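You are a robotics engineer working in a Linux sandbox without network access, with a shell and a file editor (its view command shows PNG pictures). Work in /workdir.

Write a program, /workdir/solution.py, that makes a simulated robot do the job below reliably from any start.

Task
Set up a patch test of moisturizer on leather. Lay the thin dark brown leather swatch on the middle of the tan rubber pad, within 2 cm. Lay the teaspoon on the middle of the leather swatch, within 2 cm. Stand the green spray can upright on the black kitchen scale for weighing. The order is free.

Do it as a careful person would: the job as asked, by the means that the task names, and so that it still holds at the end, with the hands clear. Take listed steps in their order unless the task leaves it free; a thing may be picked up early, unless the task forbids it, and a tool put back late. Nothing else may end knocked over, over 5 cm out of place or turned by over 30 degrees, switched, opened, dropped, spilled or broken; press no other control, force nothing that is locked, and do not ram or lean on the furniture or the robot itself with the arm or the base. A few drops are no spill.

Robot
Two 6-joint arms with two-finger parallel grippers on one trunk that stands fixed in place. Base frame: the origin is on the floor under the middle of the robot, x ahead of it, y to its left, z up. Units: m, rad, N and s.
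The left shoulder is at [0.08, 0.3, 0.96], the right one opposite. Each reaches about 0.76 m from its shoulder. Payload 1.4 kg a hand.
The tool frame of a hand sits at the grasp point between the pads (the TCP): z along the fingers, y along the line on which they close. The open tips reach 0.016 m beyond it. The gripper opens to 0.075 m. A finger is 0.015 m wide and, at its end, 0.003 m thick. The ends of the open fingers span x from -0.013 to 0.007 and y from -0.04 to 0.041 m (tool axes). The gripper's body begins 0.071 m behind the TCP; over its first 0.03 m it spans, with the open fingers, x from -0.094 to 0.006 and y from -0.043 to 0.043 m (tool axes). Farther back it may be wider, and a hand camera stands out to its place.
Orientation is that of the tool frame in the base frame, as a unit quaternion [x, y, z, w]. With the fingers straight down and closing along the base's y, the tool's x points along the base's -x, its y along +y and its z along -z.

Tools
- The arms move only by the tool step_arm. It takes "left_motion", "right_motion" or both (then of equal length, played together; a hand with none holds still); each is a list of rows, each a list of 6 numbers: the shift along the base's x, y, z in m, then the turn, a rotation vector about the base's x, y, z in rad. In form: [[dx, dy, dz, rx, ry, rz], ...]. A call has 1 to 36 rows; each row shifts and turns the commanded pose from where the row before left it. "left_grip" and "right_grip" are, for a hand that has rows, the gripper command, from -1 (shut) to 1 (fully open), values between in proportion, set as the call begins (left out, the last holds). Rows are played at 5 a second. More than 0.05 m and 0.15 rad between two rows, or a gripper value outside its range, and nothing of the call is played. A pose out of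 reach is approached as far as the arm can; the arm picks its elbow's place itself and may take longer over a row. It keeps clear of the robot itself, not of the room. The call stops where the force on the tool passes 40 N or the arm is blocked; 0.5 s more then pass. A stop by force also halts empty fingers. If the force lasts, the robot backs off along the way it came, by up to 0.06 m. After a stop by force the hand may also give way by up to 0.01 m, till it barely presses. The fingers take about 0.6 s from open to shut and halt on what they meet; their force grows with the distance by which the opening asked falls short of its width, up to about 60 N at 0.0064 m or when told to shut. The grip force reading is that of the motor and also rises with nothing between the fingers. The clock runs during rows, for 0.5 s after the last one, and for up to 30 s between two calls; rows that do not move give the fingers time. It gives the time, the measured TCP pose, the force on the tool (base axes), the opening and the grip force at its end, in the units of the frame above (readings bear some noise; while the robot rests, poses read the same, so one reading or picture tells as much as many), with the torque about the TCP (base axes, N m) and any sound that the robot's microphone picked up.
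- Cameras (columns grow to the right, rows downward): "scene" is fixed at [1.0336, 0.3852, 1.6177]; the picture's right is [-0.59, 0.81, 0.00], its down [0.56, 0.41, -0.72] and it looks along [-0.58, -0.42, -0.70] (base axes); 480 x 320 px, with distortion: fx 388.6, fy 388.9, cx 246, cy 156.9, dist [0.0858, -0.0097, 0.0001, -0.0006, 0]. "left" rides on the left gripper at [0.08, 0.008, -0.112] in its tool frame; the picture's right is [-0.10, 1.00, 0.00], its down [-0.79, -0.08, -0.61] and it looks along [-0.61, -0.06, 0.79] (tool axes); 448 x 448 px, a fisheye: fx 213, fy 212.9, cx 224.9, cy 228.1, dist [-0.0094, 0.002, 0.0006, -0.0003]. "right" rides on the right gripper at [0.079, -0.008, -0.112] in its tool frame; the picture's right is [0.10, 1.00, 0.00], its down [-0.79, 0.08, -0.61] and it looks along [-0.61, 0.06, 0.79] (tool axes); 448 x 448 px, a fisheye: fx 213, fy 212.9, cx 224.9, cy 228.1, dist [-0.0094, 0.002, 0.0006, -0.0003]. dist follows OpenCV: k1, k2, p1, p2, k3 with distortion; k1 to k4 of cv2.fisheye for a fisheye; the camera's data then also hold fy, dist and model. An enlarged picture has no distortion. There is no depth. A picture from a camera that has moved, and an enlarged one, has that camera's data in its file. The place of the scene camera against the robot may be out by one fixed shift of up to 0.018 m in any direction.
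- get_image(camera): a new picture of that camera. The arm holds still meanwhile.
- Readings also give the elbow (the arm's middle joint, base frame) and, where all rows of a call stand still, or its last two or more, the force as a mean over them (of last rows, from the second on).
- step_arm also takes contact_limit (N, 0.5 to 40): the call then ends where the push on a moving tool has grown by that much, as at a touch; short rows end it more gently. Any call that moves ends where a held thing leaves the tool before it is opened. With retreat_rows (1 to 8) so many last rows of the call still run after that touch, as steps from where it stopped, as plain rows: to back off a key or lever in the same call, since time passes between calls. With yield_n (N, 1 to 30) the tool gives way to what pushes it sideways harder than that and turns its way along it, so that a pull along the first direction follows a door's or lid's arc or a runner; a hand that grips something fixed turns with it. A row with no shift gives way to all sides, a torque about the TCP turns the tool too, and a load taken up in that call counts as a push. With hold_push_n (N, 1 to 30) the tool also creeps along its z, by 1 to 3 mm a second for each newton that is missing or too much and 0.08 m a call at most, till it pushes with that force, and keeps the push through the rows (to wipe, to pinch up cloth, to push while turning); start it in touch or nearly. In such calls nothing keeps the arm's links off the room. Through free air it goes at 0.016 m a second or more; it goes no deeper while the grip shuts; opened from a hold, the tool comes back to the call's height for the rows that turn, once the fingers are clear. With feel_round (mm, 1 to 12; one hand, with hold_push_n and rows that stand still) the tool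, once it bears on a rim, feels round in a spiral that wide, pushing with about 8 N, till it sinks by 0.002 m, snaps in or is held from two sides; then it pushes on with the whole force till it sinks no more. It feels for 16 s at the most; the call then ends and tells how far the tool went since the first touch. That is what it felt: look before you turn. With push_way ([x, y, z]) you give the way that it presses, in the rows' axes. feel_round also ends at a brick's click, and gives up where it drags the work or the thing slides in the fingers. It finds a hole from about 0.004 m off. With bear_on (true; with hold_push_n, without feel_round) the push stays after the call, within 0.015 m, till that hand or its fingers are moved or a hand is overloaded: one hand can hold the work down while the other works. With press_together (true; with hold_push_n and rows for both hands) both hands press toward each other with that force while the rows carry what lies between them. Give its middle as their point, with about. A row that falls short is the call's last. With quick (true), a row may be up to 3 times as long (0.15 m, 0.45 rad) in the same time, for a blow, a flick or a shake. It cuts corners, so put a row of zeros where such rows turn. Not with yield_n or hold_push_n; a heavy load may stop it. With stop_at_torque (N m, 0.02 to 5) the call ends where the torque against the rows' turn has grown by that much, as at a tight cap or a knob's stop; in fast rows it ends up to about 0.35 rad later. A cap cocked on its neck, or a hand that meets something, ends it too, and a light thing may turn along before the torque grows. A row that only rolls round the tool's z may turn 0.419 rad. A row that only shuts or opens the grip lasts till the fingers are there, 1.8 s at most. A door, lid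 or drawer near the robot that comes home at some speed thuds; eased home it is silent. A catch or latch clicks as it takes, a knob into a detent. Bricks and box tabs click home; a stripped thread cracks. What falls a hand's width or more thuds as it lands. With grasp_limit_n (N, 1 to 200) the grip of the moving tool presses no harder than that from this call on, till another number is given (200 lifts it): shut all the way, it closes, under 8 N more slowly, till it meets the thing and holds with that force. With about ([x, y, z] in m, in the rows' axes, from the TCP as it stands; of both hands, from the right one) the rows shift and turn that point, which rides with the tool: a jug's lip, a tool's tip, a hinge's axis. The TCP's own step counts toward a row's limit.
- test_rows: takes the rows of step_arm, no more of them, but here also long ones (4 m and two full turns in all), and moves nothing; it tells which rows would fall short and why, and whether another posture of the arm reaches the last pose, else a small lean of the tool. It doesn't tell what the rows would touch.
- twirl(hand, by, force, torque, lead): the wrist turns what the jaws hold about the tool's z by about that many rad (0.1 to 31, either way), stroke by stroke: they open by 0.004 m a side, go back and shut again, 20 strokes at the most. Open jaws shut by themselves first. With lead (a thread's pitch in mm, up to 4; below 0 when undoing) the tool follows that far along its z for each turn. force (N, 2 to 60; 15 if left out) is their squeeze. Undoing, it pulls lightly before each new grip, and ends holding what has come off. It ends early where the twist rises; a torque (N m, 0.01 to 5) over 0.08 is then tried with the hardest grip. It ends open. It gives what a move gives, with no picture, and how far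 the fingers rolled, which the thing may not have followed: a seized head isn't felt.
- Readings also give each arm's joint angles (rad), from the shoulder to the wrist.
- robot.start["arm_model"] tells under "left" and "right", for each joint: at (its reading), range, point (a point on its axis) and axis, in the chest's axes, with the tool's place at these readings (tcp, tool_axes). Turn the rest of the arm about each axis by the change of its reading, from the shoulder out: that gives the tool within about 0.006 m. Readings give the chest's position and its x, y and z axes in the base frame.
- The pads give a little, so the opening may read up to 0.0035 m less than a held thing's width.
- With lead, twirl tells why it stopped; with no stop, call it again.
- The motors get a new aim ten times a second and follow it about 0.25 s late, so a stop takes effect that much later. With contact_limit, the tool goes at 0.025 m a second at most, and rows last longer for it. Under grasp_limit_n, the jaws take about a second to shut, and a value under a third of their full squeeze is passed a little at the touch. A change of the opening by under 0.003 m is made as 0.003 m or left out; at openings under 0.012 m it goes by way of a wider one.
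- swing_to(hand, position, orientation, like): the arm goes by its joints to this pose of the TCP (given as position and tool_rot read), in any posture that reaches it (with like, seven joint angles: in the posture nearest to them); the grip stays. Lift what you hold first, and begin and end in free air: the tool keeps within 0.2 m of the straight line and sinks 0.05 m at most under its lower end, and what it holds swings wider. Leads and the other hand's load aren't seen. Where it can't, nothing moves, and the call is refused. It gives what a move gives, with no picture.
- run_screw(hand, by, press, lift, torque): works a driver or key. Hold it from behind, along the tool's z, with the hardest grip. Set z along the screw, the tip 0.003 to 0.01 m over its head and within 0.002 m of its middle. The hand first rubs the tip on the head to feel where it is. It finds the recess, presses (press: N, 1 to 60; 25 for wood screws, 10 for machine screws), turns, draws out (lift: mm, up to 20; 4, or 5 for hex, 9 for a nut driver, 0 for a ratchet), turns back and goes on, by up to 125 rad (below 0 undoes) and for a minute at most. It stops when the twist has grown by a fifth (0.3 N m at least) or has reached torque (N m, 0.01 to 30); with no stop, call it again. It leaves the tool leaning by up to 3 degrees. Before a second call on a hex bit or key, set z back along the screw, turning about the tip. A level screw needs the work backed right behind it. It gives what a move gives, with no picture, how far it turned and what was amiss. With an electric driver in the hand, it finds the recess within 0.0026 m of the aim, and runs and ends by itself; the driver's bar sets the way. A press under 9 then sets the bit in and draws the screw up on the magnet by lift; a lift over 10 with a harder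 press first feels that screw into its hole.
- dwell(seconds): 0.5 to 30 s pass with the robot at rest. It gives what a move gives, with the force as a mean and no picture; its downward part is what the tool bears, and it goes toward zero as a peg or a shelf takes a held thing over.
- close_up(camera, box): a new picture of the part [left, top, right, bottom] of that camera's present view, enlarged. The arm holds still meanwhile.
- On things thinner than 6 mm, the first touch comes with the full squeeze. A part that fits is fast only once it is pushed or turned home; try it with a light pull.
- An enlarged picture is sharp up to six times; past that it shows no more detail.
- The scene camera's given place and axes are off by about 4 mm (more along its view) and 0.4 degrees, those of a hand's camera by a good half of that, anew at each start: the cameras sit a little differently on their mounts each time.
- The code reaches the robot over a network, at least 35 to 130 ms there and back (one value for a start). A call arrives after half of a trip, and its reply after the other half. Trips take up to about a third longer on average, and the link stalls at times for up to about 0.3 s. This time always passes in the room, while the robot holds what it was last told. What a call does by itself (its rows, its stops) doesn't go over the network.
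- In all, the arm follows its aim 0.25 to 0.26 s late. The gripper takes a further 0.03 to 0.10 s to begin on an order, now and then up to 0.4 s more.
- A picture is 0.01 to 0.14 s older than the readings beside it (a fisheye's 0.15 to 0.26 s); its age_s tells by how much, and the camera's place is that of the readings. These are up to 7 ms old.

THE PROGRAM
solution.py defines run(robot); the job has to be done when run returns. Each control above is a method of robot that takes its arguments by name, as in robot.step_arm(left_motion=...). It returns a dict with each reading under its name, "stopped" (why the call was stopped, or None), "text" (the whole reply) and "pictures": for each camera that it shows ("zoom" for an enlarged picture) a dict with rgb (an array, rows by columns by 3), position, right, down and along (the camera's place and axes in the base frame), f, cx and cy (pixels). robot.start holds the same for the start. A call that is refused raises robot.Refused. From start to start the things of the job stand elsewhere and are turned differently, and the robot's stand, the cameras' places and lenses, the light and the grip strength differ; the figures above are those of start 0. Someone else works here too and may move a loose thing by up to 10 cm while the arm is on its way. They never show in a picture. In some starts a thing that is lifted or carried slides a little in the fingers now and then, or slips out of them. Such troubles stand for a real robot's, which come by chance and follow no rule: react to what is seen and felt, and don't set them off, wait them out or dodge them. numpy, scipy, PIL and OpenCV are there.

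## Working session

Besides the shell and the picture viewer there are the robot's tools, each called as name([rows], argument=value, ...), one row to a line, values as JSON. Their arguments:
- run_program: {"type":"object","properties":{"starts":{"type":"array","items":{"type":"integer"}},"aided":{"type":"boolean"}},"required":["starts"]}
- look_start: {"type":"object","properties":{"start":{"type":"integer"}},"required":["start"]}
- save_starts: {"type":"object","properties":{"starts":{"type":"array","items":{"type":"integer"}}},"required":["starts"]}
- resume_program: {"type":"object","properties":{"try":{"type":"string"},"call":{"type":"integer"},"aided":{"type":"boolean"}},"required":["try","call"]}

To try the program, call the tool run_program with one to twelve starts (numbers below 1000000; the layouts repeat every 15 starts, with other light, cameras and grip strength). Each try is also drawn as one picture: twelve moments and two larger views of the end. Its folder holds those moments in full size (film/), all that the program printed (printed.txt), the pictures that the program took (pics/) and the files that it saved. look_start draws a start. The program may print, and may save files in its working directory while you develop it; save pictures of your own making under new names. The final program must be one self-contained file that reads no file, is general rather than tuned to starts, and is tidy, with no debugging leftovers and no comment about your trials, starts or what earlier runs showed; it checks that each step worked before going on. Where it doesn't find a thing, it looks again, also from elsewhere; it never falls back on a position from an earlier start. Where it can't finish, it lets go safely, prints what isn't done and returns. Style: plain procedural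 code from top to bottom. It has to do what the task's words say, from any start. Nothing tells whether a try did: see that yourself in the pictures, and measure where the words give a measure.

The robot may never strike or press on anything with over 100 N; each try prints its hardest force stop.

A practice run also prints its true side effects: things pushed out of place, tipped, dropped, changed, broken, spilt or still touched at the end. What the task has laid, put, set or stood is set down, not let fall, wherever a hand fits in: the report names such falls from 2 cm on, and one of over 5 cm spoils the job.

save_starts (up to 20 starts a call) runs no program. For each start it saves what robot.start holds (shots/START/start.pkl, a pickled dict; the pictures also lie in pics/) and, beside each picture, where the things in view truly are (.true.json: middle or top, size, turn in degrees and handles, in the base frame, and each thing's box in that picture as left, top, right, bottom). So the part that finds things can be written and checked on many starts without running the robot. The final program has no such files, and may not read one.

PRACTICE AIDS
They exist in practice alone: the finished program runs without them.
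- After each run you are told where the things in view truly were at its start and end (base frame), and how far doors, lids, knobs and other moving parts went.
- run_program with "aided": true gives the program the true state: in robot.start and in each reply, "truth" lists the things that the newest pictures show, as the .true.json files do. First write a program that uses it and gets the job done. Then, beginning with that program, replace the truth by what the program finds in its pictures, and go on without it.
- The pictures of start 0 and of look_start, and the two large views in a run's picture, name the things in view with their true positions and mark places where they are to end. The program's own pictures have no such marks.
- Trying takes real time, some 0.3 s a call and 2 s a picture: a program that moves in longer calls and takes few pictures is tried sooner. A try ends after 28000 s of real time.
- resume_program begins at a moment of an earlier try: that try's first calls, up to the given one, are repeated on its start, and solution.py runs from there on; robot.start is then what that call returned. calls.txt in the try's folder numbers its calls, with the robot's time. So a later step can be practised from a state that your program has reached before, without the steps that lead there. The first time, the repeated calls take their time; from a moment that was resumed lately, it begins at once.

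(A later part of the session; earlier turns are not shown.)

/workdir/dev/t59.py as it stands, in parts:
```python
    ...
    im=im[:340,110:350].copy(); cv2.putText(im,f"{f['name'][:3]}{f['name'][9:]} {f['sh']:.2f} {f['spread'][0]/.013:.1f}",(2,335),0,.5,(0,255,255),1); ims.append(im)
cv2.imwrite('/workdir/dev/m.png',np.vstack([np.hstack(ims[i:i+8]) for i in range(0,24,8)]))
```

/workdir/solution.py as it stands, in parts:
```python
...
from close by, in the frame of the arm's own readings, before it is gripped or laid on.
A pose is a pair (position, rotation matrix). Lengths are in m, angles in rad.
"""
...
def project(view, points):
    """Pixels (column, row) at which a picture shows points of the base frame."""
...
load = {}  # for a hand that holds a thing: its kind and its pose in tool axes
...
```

run_program(starts=[908,912,913,914,915,916,917,918,919,920,921,922])

```text
start 908: the program ran to its end; ended at 185 s after 171 calls; force stops 0; side effects: none; picture: runs/061_start908/film.png
truly, at the start (base frame, m): dry leather swatch middle [0.61, -0.17, 1.01], turned -90.0 degrees; silicone swatch pad middle [0.558, 0.035, 0.92], turned 111.0 degrees; teaspoon middle [0.609, 0.298, 0.921], turned 0.0 degrees; aloe moisturizer spray middle [0.57, -0.382, 1.009], turned 98.0 degrees; kitchen scale pan top [0.83, -0.163, 0.932], turned 0.0 degrees; cotton bud pot middle [0.61, -0.17, 0.961], turned -90.0 degrees; aloe spray collar middle [0.57, -0.382, 1.111], turned to 0.0 degrees (shut 0.0, open 35.0); aloe spray button middle [0.57, -0.382, 1.126], slid to -0.0 (shut 0.0, open 0.004); envelope middle [0.845, 0.285, 0.914], its own corners [[0.755, 0.38, 0.914], [0.837, 0.154, 0.917], [0.935, 0.19, 0.917], [0.853, 0.416, 0.914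]], 100% lying open
truly, at the end (base frame, m): dry leather swatch middle [0.558, 0.039, 0.927], turned -70.0 degrees; silicone swatch pad middle [0.558, 0.035, 0.92], turned 111.0 degrees; teaspoon middle [0.564, 0.034, 0.935], turned -19.0 degrees; aloe moisturizer spray middle [0.812, -0.187, 1.027], turned 130.0 degrees; kitchen scale pan top [0.83, -0.163, 0.932], turned 0.0 degrees; cotton bud pot middle [0.61, -0.17, 0.962], turned -90.0 degrees
truly, parts that move: aloe spray collar turns from 0 (shut) to 35 (open) degrees: 0 at the start, 0 to 0 on the way, 0 at the end; aloe spray button slides from 0 (shut) to 4 (open) mm: -0 at the start, -0 to -0 on the way, -0 at the end; kitchen scale tare button slides from 0 (shut) to 2 (open) mm: -0 at the start, -0 to -0 on the way, -0 at the end

start 912: the program ran to its end; ended at 164 s after 126 calls; force stops 0; side effects: none; picture: runs/061_start912/film.png
truly, at the start (base frame, m): dry leather swatch middle [0.61, -0.07, 1.01], turned -90.0 degrees; silicone swatch pad middle [0.54, 0.207, 0.92], turned 152.0 degrees; teaspoon middle [0.588, 0.42, 0.921], turned 0.0 degrees; aloe moisturizer spray middle [0.646, -0.329, 1.009], turned 152.0 degrees; kitchen scale pan top [0.761, -0.032, 0.932], turned 0.0 degrees; cotton bud pot middle [0.61, -0.07, 0.961], turned -90.0 degrees; aloe spray collar middle [0.646, -0.329, 1.111], turned to 0.0 degrees (shut 0.0, open 35.0); aloe spray button middle [0.646, -0.329, 1.126], slid to -0.0 (shut 0.0, open 0.004); kitchen scale middle [0.761, -0.05, 0.923], turned 0.0 degrees
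truly, at the end (base frame, m): dry leather swatch middle [0.54, 0.207, 0.927], turned -57.0 degrees; silicone swatch pad middle [0.54, 0.207, 0.92], turned 152.0 degrees; teaspoon middle [0.542, 0.203, 0.935], turned 9.0 degrees; aloe moisturizer spray middle [0.752, -0.046, 1.027], turned -166.0 degrees; kitchen scale pan top [0.761, -0.032, 0.932], turned 0.0 degrees; cotton bud pot middle [0.61, -0.07, 0.962], turned -90.0 degrees
truly, parts that move: aloe spray collar turns from 0 (shut) to 35 (open) degrees: 0 at the start, 0 to 0 on the way, 0 at the end; aloe spray button slides from 0 (shut) to 4 (open) mm: -0 at the start, -0 to -0 on the way, -0 at the end; kitchen scale tare button slides from 0 (shut) to 2 (open) mm: -0 at the start, -0 to -0 on the way, -0 at the end

start 913: the program ran to its end; ended at 170 s after 122 calls; force stops 0; side effects: none; picture: runs/061_start913/film.png
truly, at the start (base frame, m): dry leather swatch middle [0.46, -0.07, 1.01], turned -90.0 degrees; silicone swatch pad middle [0.455, 0.137, 0.92], turned 102.0 degrees; teaspoon middle [0.459, 0.371, 0.921], turned 0.0 degrees; aloe moisturizer spray middle [0.41, -0.192, 1.009], turned -149.0 degrees; kitchen scale pan top [0.68, -0.065, 0.932], turned 0.0 degrees; aloe spray collar middle [0.41, -0.192, 1.111], turned to 0.0 degrees (shut 0.0, open 35.0); aloe spray button middle [0.41, -0.192, 1.126], slid to -0.0 (shut 0.0, open 0.004); cotton bud pot middle [0.46, -0.07, 0.961], turned -90.0 degrees; envelope middle [0.695, 0.385, 0.914], its own corners [[0.605, 0.48, 0.914], [0.687, 0.254, 0.917], [0.785, 0.29, 0.917], [0.703, 0.516, 0.914]], 100% lying open
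truly, at the end (base frame, m): dry leather swatch middle [0.456, 0.141, 0.927], turned -82.0 degrees; silicone swatch pad middle [0.455, 0.137, 0.92], turned 101.0 degrees; teaspoon middle [0.456, 0.14, 0.935], turned -20.0 degrees; aloe moisturizer spray middle [0.682, -0.068, 1.027], turned -137.0 degrees; kitchen scale pan top [0.68, -0.065, 0.932], turned 0.0 degrees; cotton bud pot middle [0.46, -0.07, 0.962], turned -90.0 degrees; envelope middle [0.695, 0.385, 0.914], its own corners [[0.605, 0.48, 0.914], [0.687, 0.254, 0.917], [0.785, 0.29, 0.917], [0.703, 0.516, 0.914]], 100% lying open
truly, parts that move: aloe spray collar turns from 0 (shut) to 35 (open) degrees: 0 at the start, 0 to 0 on the way, 0 at the end; aloe spray button slides from 0 (shut) to 4 (open) mm: -0 at the start, -0 to -0 on the way, -0 at the end; kitchen scale tare button slides from 0 (shut) to 2 (open) mm: -0 at the start, -0 to -0 on the way, -0 at the end

start 914: the program ran to its end; ended at 175 s after 138 calls; force stops 0; side effects: none; picture: runs/061_start914/film.png
truly, at the start (base frame, m): dry leather swatch middle [0.46, -0.22, 1.01], turned -90.0 degrees; silicone swatch pad middle [0.466, -0.006, 0.92], turned 126.0 degrees; teaspoon middle [0.483, 0.19, 0.921], turned 0.0 degrees; aloe moisturizer spray middle [0.444, -0.46, 1.009], turned 70.0 degrees; kitchen scale pan top [0.68, -0.231, 0.932], turned 0.0 degrees; aloe spray collar middle [0.444, -0.46, 1.111], turned to 0.0 degrees (shut 0.0, open 35.0); aloe spray button middle [0.444, -0.46, 1.126], slid to -0.0 (shut 0.0, open 0.004); cotton bud pot middle [0.46, -0.22, 0.961], turned -90.0 degrees; envelope middle [0.695, 0.235, 0.914], its own corners [[0.605, 0.33, 0.914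], [0.687, 0.104, 0.917], [0.785, 0.14, 0.917], [0.703, 0.366, 0.914]], 100% lying open
truly, at the end (base frame, m): dry leather swatch middle [0.464, -0.008, 0.927], turned -68.0 degrees; silicone swatch pad middle [0.466, -0.006, 0.92], turned 126.0 degrees; teaspoon middle [0.459, -0.009, 0.935], turned -11.0 degrees; aloe moisturizer spray middle [0.684, -0.23, 1.027], turned 107.0 degrees; kitchen scale pan top [0.68, -0.231, 0.932], turned 0.0 degrees; cotton bud pot middle [0.46, -0.22, 0.962], turned -90.0 degrees; aloe spray collar middle [0.684, -0.23, 1.129], turned to 0.0 degrees (shut 0.0, open 35.0); aloe spray button middle [0.684, -0.23, 1.144], slid to -0.0 (shut 0.0, open 0.004); kitchen scale middle [0.68, -0.249, 0.923], turned 0.0 degrees; envelope middle [0.695, 0.235, 0.914], its own corners [[0.605, 0.33, 0.914], [0.687, 0.104, 0.917], [0.785, 0.14, 0.917], [0.703, 0.366, 0.914]], 100% lying open
truly, parts that move: aloe spray collar turns from 0 (shut) to 35 (open) degrees: 0 at the start, 0 to 0 on the way, 0 at the end; aloe spray button slides from 0 (shut) to 4 (open) mm: -0 at the start, -0 to -0 on the way, -0 at the end; kitchen scale tare button slides from 0 (shut) to 2 (open) mm: -0 at the start, -0 to -0 on the way, -0 at the end

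start 915: the program ran to its end; ended at 170 s after 136 calls; force stops 0; side effects: none; picture: runs/061_start915/film.png
truly, at the start (base frame, m): dry leather swatch middle [0.61, -0.07, 1.01], turned -90.0 degrees; silicone swatch pad middle [0.522, 0.104, 0.92], turned 172.0 degrees; teaspoon middle [0.616, 0.264, 0.921], turned 0.0 degrees; aloe moisturizer spray middle [0.666, -0.235, 1.009], turned 87.0 degrees; kitchen scale pan top [0.744, -0.032, 0.932], turned 0.0 degrees; cotton bud pot middle [0.61, -0.07, 0.961], turned -90.0 degrees; aloe spray collar middle [0.666, -0.235, 1.111], turned to 0.0 degrees (shut 0.0, open 35.0); aloe spray button middle [0.666, -0.235, 1.126], slid to -0.0 (shut 0.0, open 0.004); kitchen scale middle [0.744, -0.05, 0.923], turned 0.0 degrees; kitchen scale tare button middle [0.799, -0.136, 0.933], slid to -0.0 (shut 0.0, open 0.002)
truly, at the end (base frame, m): dry leather swatch middle [0.523, 0.105, 0.927], turned -66.0 degrees; silicone swatch pad middle [0.522, 0.104, 0.92], turned 172.0 degrees; teaspoon middle [0.532, 0.102, 0.935], turned -1.0 degrees; aloe moisturizer spray middle [0.732, -0.062, 1.027], turned 121.0 degrees; kitchen scale pan top [0.744, -0.032, 0.932], turned 0.0 degrees; cotton bud pot middle [0.61, -0.07, 0.962], turned -90.0 degrees
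truly, parts that move: aloe spray collar turns from 0 (shut) to 35 (open) degrees: 0 at the start, 0 to 0 on the way, 0 at the end; aloe spray button slides from 0 (shut) to 4 (open) mm: -0 at the start, -0 to -0 on the way, -0 at the end; kitchen scale tare button slides from 0 (shut) to 2 (open) mm: -0 at the start, -0 to -0 on the way, -0 at the end
the can has shifted in the fingers

start 916: the program ran to its end; ended at 206 s after 164 calls; force stops 0; side effects: none; picture: runs/061_start916/film.png
truly, at the start (base frame, m): dry leather swatch middle [0.61, -0.17, 1.01], turned -90.0 degrees; silicone swatch pad middle [0.549, 0.004, 0.92], turned -38.0 degrees; teaspoon middle [0.533, 0.32, 0.921], turned 0.0 degrees; aloe moisturizer spray middle [0.683, -0.366, 1.009], turned 10.0 degrees; kitchen scale pan top [0.782, -0.132, 0.932], turned 0.0 degrees; cotton bud pot middle [0.61, -0.17, 0.961], turned -90.0 degrees; aloe spray collar middle [0.683, -0.366, 1.111], turned to 0.0 degrees (shut 0.0, open 35.0); aloe spray button middle [0.683, -0.366, 1.126], slid to -0.0 (shut 0.0, open 0.004); kitchen scale middle [0.782, -0.15, 0.923], turned 0.0 degrees; kitchen scale tare button middle [0.837, -0.236, 0.933], slid to -0.0 (shut 0.0, open 0.002)
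truly, at the end (base frame, m): dry leather swatch middle [0.548, 0.001, 0.927], turned -64.0 degrees; silicone swatch pad middle [0.549, 0.004, 0.92], turned -38.0 degrees; teaspoon middle [0.551, -0.001, 0.935], turned -15.0 degrees; aloe moisturizer spray middle [0.761, -0.151, 1.027], turned 59.0 degrees; kitchen scale pan top [0.782, -0.132, 0.932], turned 0.0 degrees; cotton bud pot middle [0.61, -0.17, 0.962], turned -90.0 degrees
truly, parts that move: aloe spray collar turns from 0 (shut) to 35 (open) degrees: 0 at the start, 0 to 0 on the way, 0 at the end; aloe spray button slides from 0 (shut) to 4 (open) mm: -0 at the start, -0 to -0 on the way, -0 at the end; kitchen scale tare button slides from 0 (shut) to 2 (open) mm: -0 at the start, -0 to -0 on the way, -0 at the end
the left hand does not see the spoon where it should be

start 917: the program ran to its end; ended at 225 s after 194 calls; force stops 0; side effects: none; picture: runs/061_start917/film.png
truly, at the start (base frame, m): dry leather swatch middle [0.46, -0.12, 1.01], turned -90.0 degrees; silicone swatch pad middle [0.466, 0.029, 0.92], turned 97.0 degrees; teaspoon middle [0.442, 0.189, 0.921], turned 0.0 degrees; aloe moisturizer spray middle [0.473, -0.283, 1.009], turned -141.0 degrees; kitchen scale pan top [0.68, -0.135, 0.932], turned 0.0 degrees; aloe spray collar middle [0.473, -0.283, 1.111], turned to 0.0 degrees (shut 0.0, open 35.0); aloe spray button middle [0.473, -0.283, 1.126], slid to -0.0 (shut 0.0, open 0.004); envelope middle [0.695, 0.335, 0.914], its own corners [[0.605, 0.43, 0.914], [0.687, 0.204, 0.917], [0.785, 0.24, 0.917], [0.703, 0.466, 0.914]], 100% lying open; cotton bud pot middle [0.46, -0.12, 0.961], turned -90.0 degrees
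truly, at the end (base frame, m): dry leather swatch middle [0.466, 0.033, 0.927], turned -75.0 degrees; silicone swatch pad middle [0.466, 0.029, 0.92], turned 97.0 degrees; teaspoon middle [0.467, 0.033, 0.935], turned -15.0 degrees; aloe moisturizer spray middle [0.687, -0.134, 1.027], turned -128.0 degrees; kitchen scale pan top [0.68, -0.135, 0.932], turned 0.0 degrees; cotton bud pot middle [0.46, -0.12, 0.962], turned -90.0 degrees; envelope middle [0.695, 0.335, 0.914], its own corners [[0.605, 0.43, 0.914], [0.687, 0.204, 0.917], [0.785, 0.24, 0.917], [0.703, 0.466, 0.914]], 100% lying open; aloe spray collar middle [0.687, -0.134, 1.129], turned to 0.0 degrees (shut 0.0, open 35.0); aloe spray button middle [0.687, -0.134, 1.144], slid to -0.0 (shut 0.0, open 0.004)
truly, parts that move: aloe spray collar turns from 0 (shut) to 35 (open) degrees: 0 at the start, 0 to 0 on the way, 0 at the end; aloe spray button slides from 0 (shut) to 4 (open) mm: -0 at the start, -0 to -0 on the way, -0 at the end; kitchen scale tare button slides from 0 (shut) to 2 (open) mm: -0 at the start, -0 to -0 on the way, -0 at the end
the left hand does not see the spoon where it should be
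the spoon has slipped out of the left hand

start 918: the program ran to its end; ended at 202 s after 146 calls; force stops 0; side effects: none; picture: runs/061_start918/film.png
truly, at the start (base frame, m): dry leather swatch middle [0.61, -0.07, 1.01], turned -90.0 degrees; silicone swatch pad middle [0.54, 0.117, 0.92], turned -82.0 degrees; teaspoon middle [0.561, 0.407, 0.921], turned 0.0 degrees; aloe moisturizer spray middle [0.561, -0.272, 1.009], turned 38.0 degrees; kitchen scale pan top [0.751, -0.032, 0.932], turned 0.0 degrees; aloe spray collar middle [0.561, -0.272, 1.111], turned to 0.0 degrees (shut 0.0, open 35.0); aloe spray button middle [0.561, -0.272, 1.126], slid to -0.0 (shut 0.0, open 0.004); cotton bud pot middle [0.61, -0.07, 0.961], turned -90.0 degrees
truly, at the end (base frame, m): dry leather swatch middle [0.545, 0.112, 0.927], turned -77.0 degrees; silicone swatch pad middle [0.54, 0.117, 0.92], turned -82.0 degrees; teaspoon middle [0.555, 0.106, 0.935], turned -17.0 degrees; aloe moisturizer spray middle [0.734, -0.056, 1.027], turned 77.0 degrees; kitchen scale pan top [0.751, -0.032, 0.932], turned 0.0 degrees; cotton bud pot middle [0.61, -0.07, 0.962], turned -90.0 degrees
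truly, parts that move: aloe spray collar turns from 0 (shut) to 35 (open) degrees: 0 at the start, 0 to 0 on the way, 0 at the end; aloe spray button slides from 0 (shut) to 4 (open) mm: -0 at the start, -0 to -0 on the way, -0 at the end; kitchen scale tare button slides from 0 (shut) to 2 (open) mm: -0 at the start, -0 to -0 on the way, -0 at the end
the left hand does not see the spoon where it should be

start 919: the program ran to its end; ended at 178 s after 140 calls; force stops 0; side effects: none; picture: runs/061_start919/film.png
truly, at the start (base frame, m): dry leather swatch middle [0.46, -0.12, 1.01], turned -90.0 degrees; silicone swatch pad middle [0.429, 0.117, 0.92], turned -73.0 degrees; teaspoon middle [0.523, 0.321, 0.921], turned 0.0 degrees; aloe moisturizer spray middle [0.449, -0.313, 1.009], turned -124.0 degrees; kitchen scale pan top [0.68, -0.105, 0.932], turned 0.0 degrees; aloe spray collar middle [0.449, -0.313, 1.111], turned to 0.0 degrees (shut 0.0, open 35.0); aloe spray button middle [0.449, -0.313, 1.126], slid to -0.0 (shut 0.0, open 0.004); envelope middle [0.695, 0.335, 0.914], its own corners [[0.605, 0.43, 0.914], [0.687, 0.204, 0.917], [0.785, 0.24, 0.917], [0.703, 0.466, 0.914]], 100% lying open; cotton bud pot middle [0.46, -0.12, 0.961], turned -90.0 degrees
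truly, at the end (base frame, m): dry leather swatch middle [0.431, 0.119, 0.927], turned -89.0 degrees; silicone swatch pad middle [0.429, 0.117, 0.92], turned -73.0 degrees; teaspoon middle [0.432, 0.118, 0.935], turned -12.0 degrees; aloe moisturizer spray middle [0.685, -0.106, 1.027], turned -95.0 degrees; kitchen scale pan top [0.68, -0.105, 0.932], turned 0.0 degrees; cotton bud pot middle [0.46, -0.12, 0.962], turned -90.0 degrees; envelope middle [0.695, 0.335, 0.914], its own corners [[0.605, 0.43, 0.914], [0.687, 0.204, 0.917], [0.785, 0.24, 0.917], [0.703, 0.466, 0.914]], 100% lying open
truly, parts that move: aloe spray collar turns from 0 (shut) to 35 (open) degrees: 0 at the start, 0 to 0 on the way, 0 at the end; aloe spray button slides from 0 (shut) to 4 (open) mm: -0 at the start, -0 to -0 on the way, -0 at the end; kitchen scale tare button slides from 0 (shut) to 2 (open) mm: -0 at the start, -0 to -0 on the way, -0 at the end

start 920: the program ran to its end; ended at 178 s after 139 calls; force stops 0; side effects: none; picture: runs/061_start920/film.png
truly, at the start (base frame, m): dry leather swatch middle [0.46, -0.12, 1.01], turned -90.0 degrees; silicone swatch pad middle [0.384, 0.105, 0.92], turned -99.0 degrees; teaspoon middle [0.438, 0.38, 0.921], turned 0.0 degrees; aloe moisturizer spray middle [0.522, -0.343, 1.009], turned -174.0 degrees; kitchen scale pan top [0.646, -0.082, 0.932], turned 0.0 degrees; aloe spray collar middle [0.522, -0.343, 1.111], turned to 0.0 degrees (shut 0.0, open 35.0); aloe spray button middle [0.522, -0.343, 1.126], slid to -0.0 (shut 0.0, open 0.004); envelope middle [0.695, 0.335, 0.914], its own corners [[0.605, 0.43, 0.914], [0.687, 0.204, 0.917], [0.785, 0.24, 0.917], [0.703, 0.466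, 0.914]], 100% lying open; cotton bud pot middle [0.46, -0.12, 0.961], turned -90.0 degrees
truly, at the end (base frame, m): dry leather swatch middle [0.389, 0.109, 0.927], turned -94.0 degrees; silicone swatch pad middle [0.384, 0.105, 0.92], turned -99.0 degrees; teaspoon middle [0.391, 0.109, 0.935], turned -30.0 degrees; aloe moisturizer spray middle [0.65, -0.084, 1.027], turned -134.0 degrees; kitchen scale pan top [0.646, -0.082, 0.932], turned 0.0 degrees; cotton bud pot middle [0.46, -0.12, 0.962], turned -90.0 degrees; envelope middle [0.695, 0.335, 0.914], its own corners [[0.605, 0.43, 0.914], [0.687, 0.204, 0.917], [0.785, 0.24, 0.917], [0.703, 0.466, 0.914]], 100% lying open; aloe spray collar middle [0.65, -0.084, 1.129], turned to 0.0 degrees (shut 0.0, open 35.0); aloe spray button middle [0.65, -0.084, 1.144], slid to -0.0 (shut 0.0, open 0.004)
truly, parts that move: aloe spray collar turns from 0 (shut) to 35 (open) degrees: 0 at the start, 0 to 0 on the way, 0 at the end; aloe spray button slides from 0 (shut) to 4 (open) mm: -0 at the start, -0 to -0 on the way, -0 at the end; kitchen scale tare button slides from 0 (shut) to 2 (open) mm: -0 at the start, -0 to -0 on the way, -0 at the end

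start 921: the program ran to its end; ended at 162 s after 127 calls; force stops 0; side effects: none; picture: runs/061_start921/film.png
truly, at the start (base frame, m): dry leather swatch middle [0.46, -0.12, 1.01], turned -90.0 degrees; silicone swatch pad middle [0.438, 0.092, 0.92], turned 22.0 degrees; teaspoon middle [0.449, 0.321, 0.921], turned 0.0 degrees; aloe moisturizer spray middle [0.462, -0.291, 1.009], turned 63.0 degrees; kitchen scale pan top [0.714, -0.082, 0.932], turned 0.0 degrees; aloe spray collar middle [0.462, -0.291, 1.111], turned to 0.0 degrees (shut 0.0, open 35.0); aloe spray button middle [0.462, -0.291, 1.126], slid to -0.0 (shut 0.0, open 0.004); cotton bud pot middle [0.46, -0.12, 0.961], turned -90.0 degrees
truly, at the end (base frame, m): dry leather swatch middle [0.439, 0.093, 0.927], turned -63.0 degrees; silicone swatch pad middle [0.438, 0.092, 0.92], turned 22.0 degrees; teaspoon middle [0.438, 0.093, 0.935], turned 1.0 degrees; aloe moisturizer spray middle [0.719, -0.082, 1.028], turned 80.0 degrees; kitchen scale pan top [0.714, -0.082, 0.932], turned 0.0 degrees; cotton bud pot middle [0.46, -0.12, 0.962], turned -90.0 degrees; envelope middle [0.695, 0.335, 0.914], its own corners [[0.605, 0.43, 0.914], [0.687, 0.204, 0.917], [0.785, 0.24, 0.917], [0.703, 0.466, 0.914]], 100% lying open
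truly, parts that move: aloe spray collar turns from 0 (shut) to 35 (open) degrees: 0 at the start, 0 to 0 on the way, 0 at the end; aloe spray button slides from 0 (shut) to 4 (open) mm: -0 at the start, -0 to -0 on the way, -0 at the end; kitchen scale tare button slides from 0 (shut) to 2 (open) mm: -0 at the start, -0 to -0 on the way, -0 at the end

start 922: the program ran to its end; ended at 227 s after 185 calls; force stops 0; side effects: none; picture: runs/061_start922/film.png
truly, at the start (base frame, m): dry leather swatch middle [0.61, -0.27, 1.01], turned -90.0 degrees; silicone swatch pad middle [0.549, -0.07, 0.92], turned 80.0 degrees; teaspoon middle [0.561, 0.15, 0.921], turned 0.0 degrees; aloe moisturizer spray middle [0.612, -0.43, 1.009], turned 142.0 degrees; kitchen scale pan top [0.83, -0.186, 0.932], turned 0.0 degrees; cotton bud pot middle [0.61, -0.27, 0.961], turned -90.0 degrees; aloe spray collar middle [0.612, -0.43, 1.111], turned to 0.0 degrees (shut 0.0, open 35.0); aloe spray button middle [0.612, -0.43, 1.126], slid to -0.0 (shut 0.0, open 0.004); kitchen scale middle [0.83, -0.204, 0.923], turned 0.0 degrees
truly, at the end (base frame, m): dry leather swatch middle [0.551, -0.068, 0.927], turned -89.0 degrees; silicone swatch pad middle [0.549, -0.07, 0.92], turned 80.0 degrees; teaspoon middle [0.553, -0.066, 0.935], turned 21.0 degrees; aloe moisturizer spray middle [0.822, -0.192, 1.027], turned 156.0 degrees; kitchen scale pan top [0.83, -0.186, 0.932], turned 0.0 degrees; cotton bud pot middle [0.61, -0.27, 0.962], turned -90.0 degrees
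truly, parts that move: aloe spray collar turns from 0 (shut) to 35 (open) degrees: 0 at the start, 0 to 0 on the way, 0 at the end; aloe spray button slides from 0 (shut) to 4 (open) mm: -0 at the start, -0 to -0 on the way, -0 at the end; kitchen scale tare button slides from 0 (shut) to 2 (open) mm: -0 at the start, -0 to -0 on the way, -0 at the end
```

```bash
cd /workdir && cp solution.py dev/final_v7.py && python3 - <<'E'
import glob,cv2,numpy as np,json
exec(open('/workdir/dev/final_v7.py').read())
rows=[]
for s,p in ((916,[0.533,0.32,0.921]),(917,[0.442,0.189,0.921]),(918,[0.561,0.407,0.921])):
    ims=[]
    for f in sorted(glob.glob(f'runs/061_start{s}/pics/*_scene.png'))[-4:]:
        j=json.load(open(f[:-3]+'json')); j={k:np.array(v) if k in('position','right','down','along') else v for k,v in j.items()}
        im=cv2.imread(f); u=project(j,np.array(p)); c=cv2.getRectSubPix(im,(150,110),(float(u[0]),float(u[1]))); c=cv2.resize(c,None,fx=2.6,fy=2.6,interpolation=cv2.INTER_CUBIC)
        cv2.putText(c,f'{s} {f[-13:-10]}',(4,16),0,.55,(0,255,255),1); ims.append(c)
    rows.append(np.hstack(ims))
cv2.imwrite('dev/m.png',np.vstack(rows))
E
```

```text
(no output)
```

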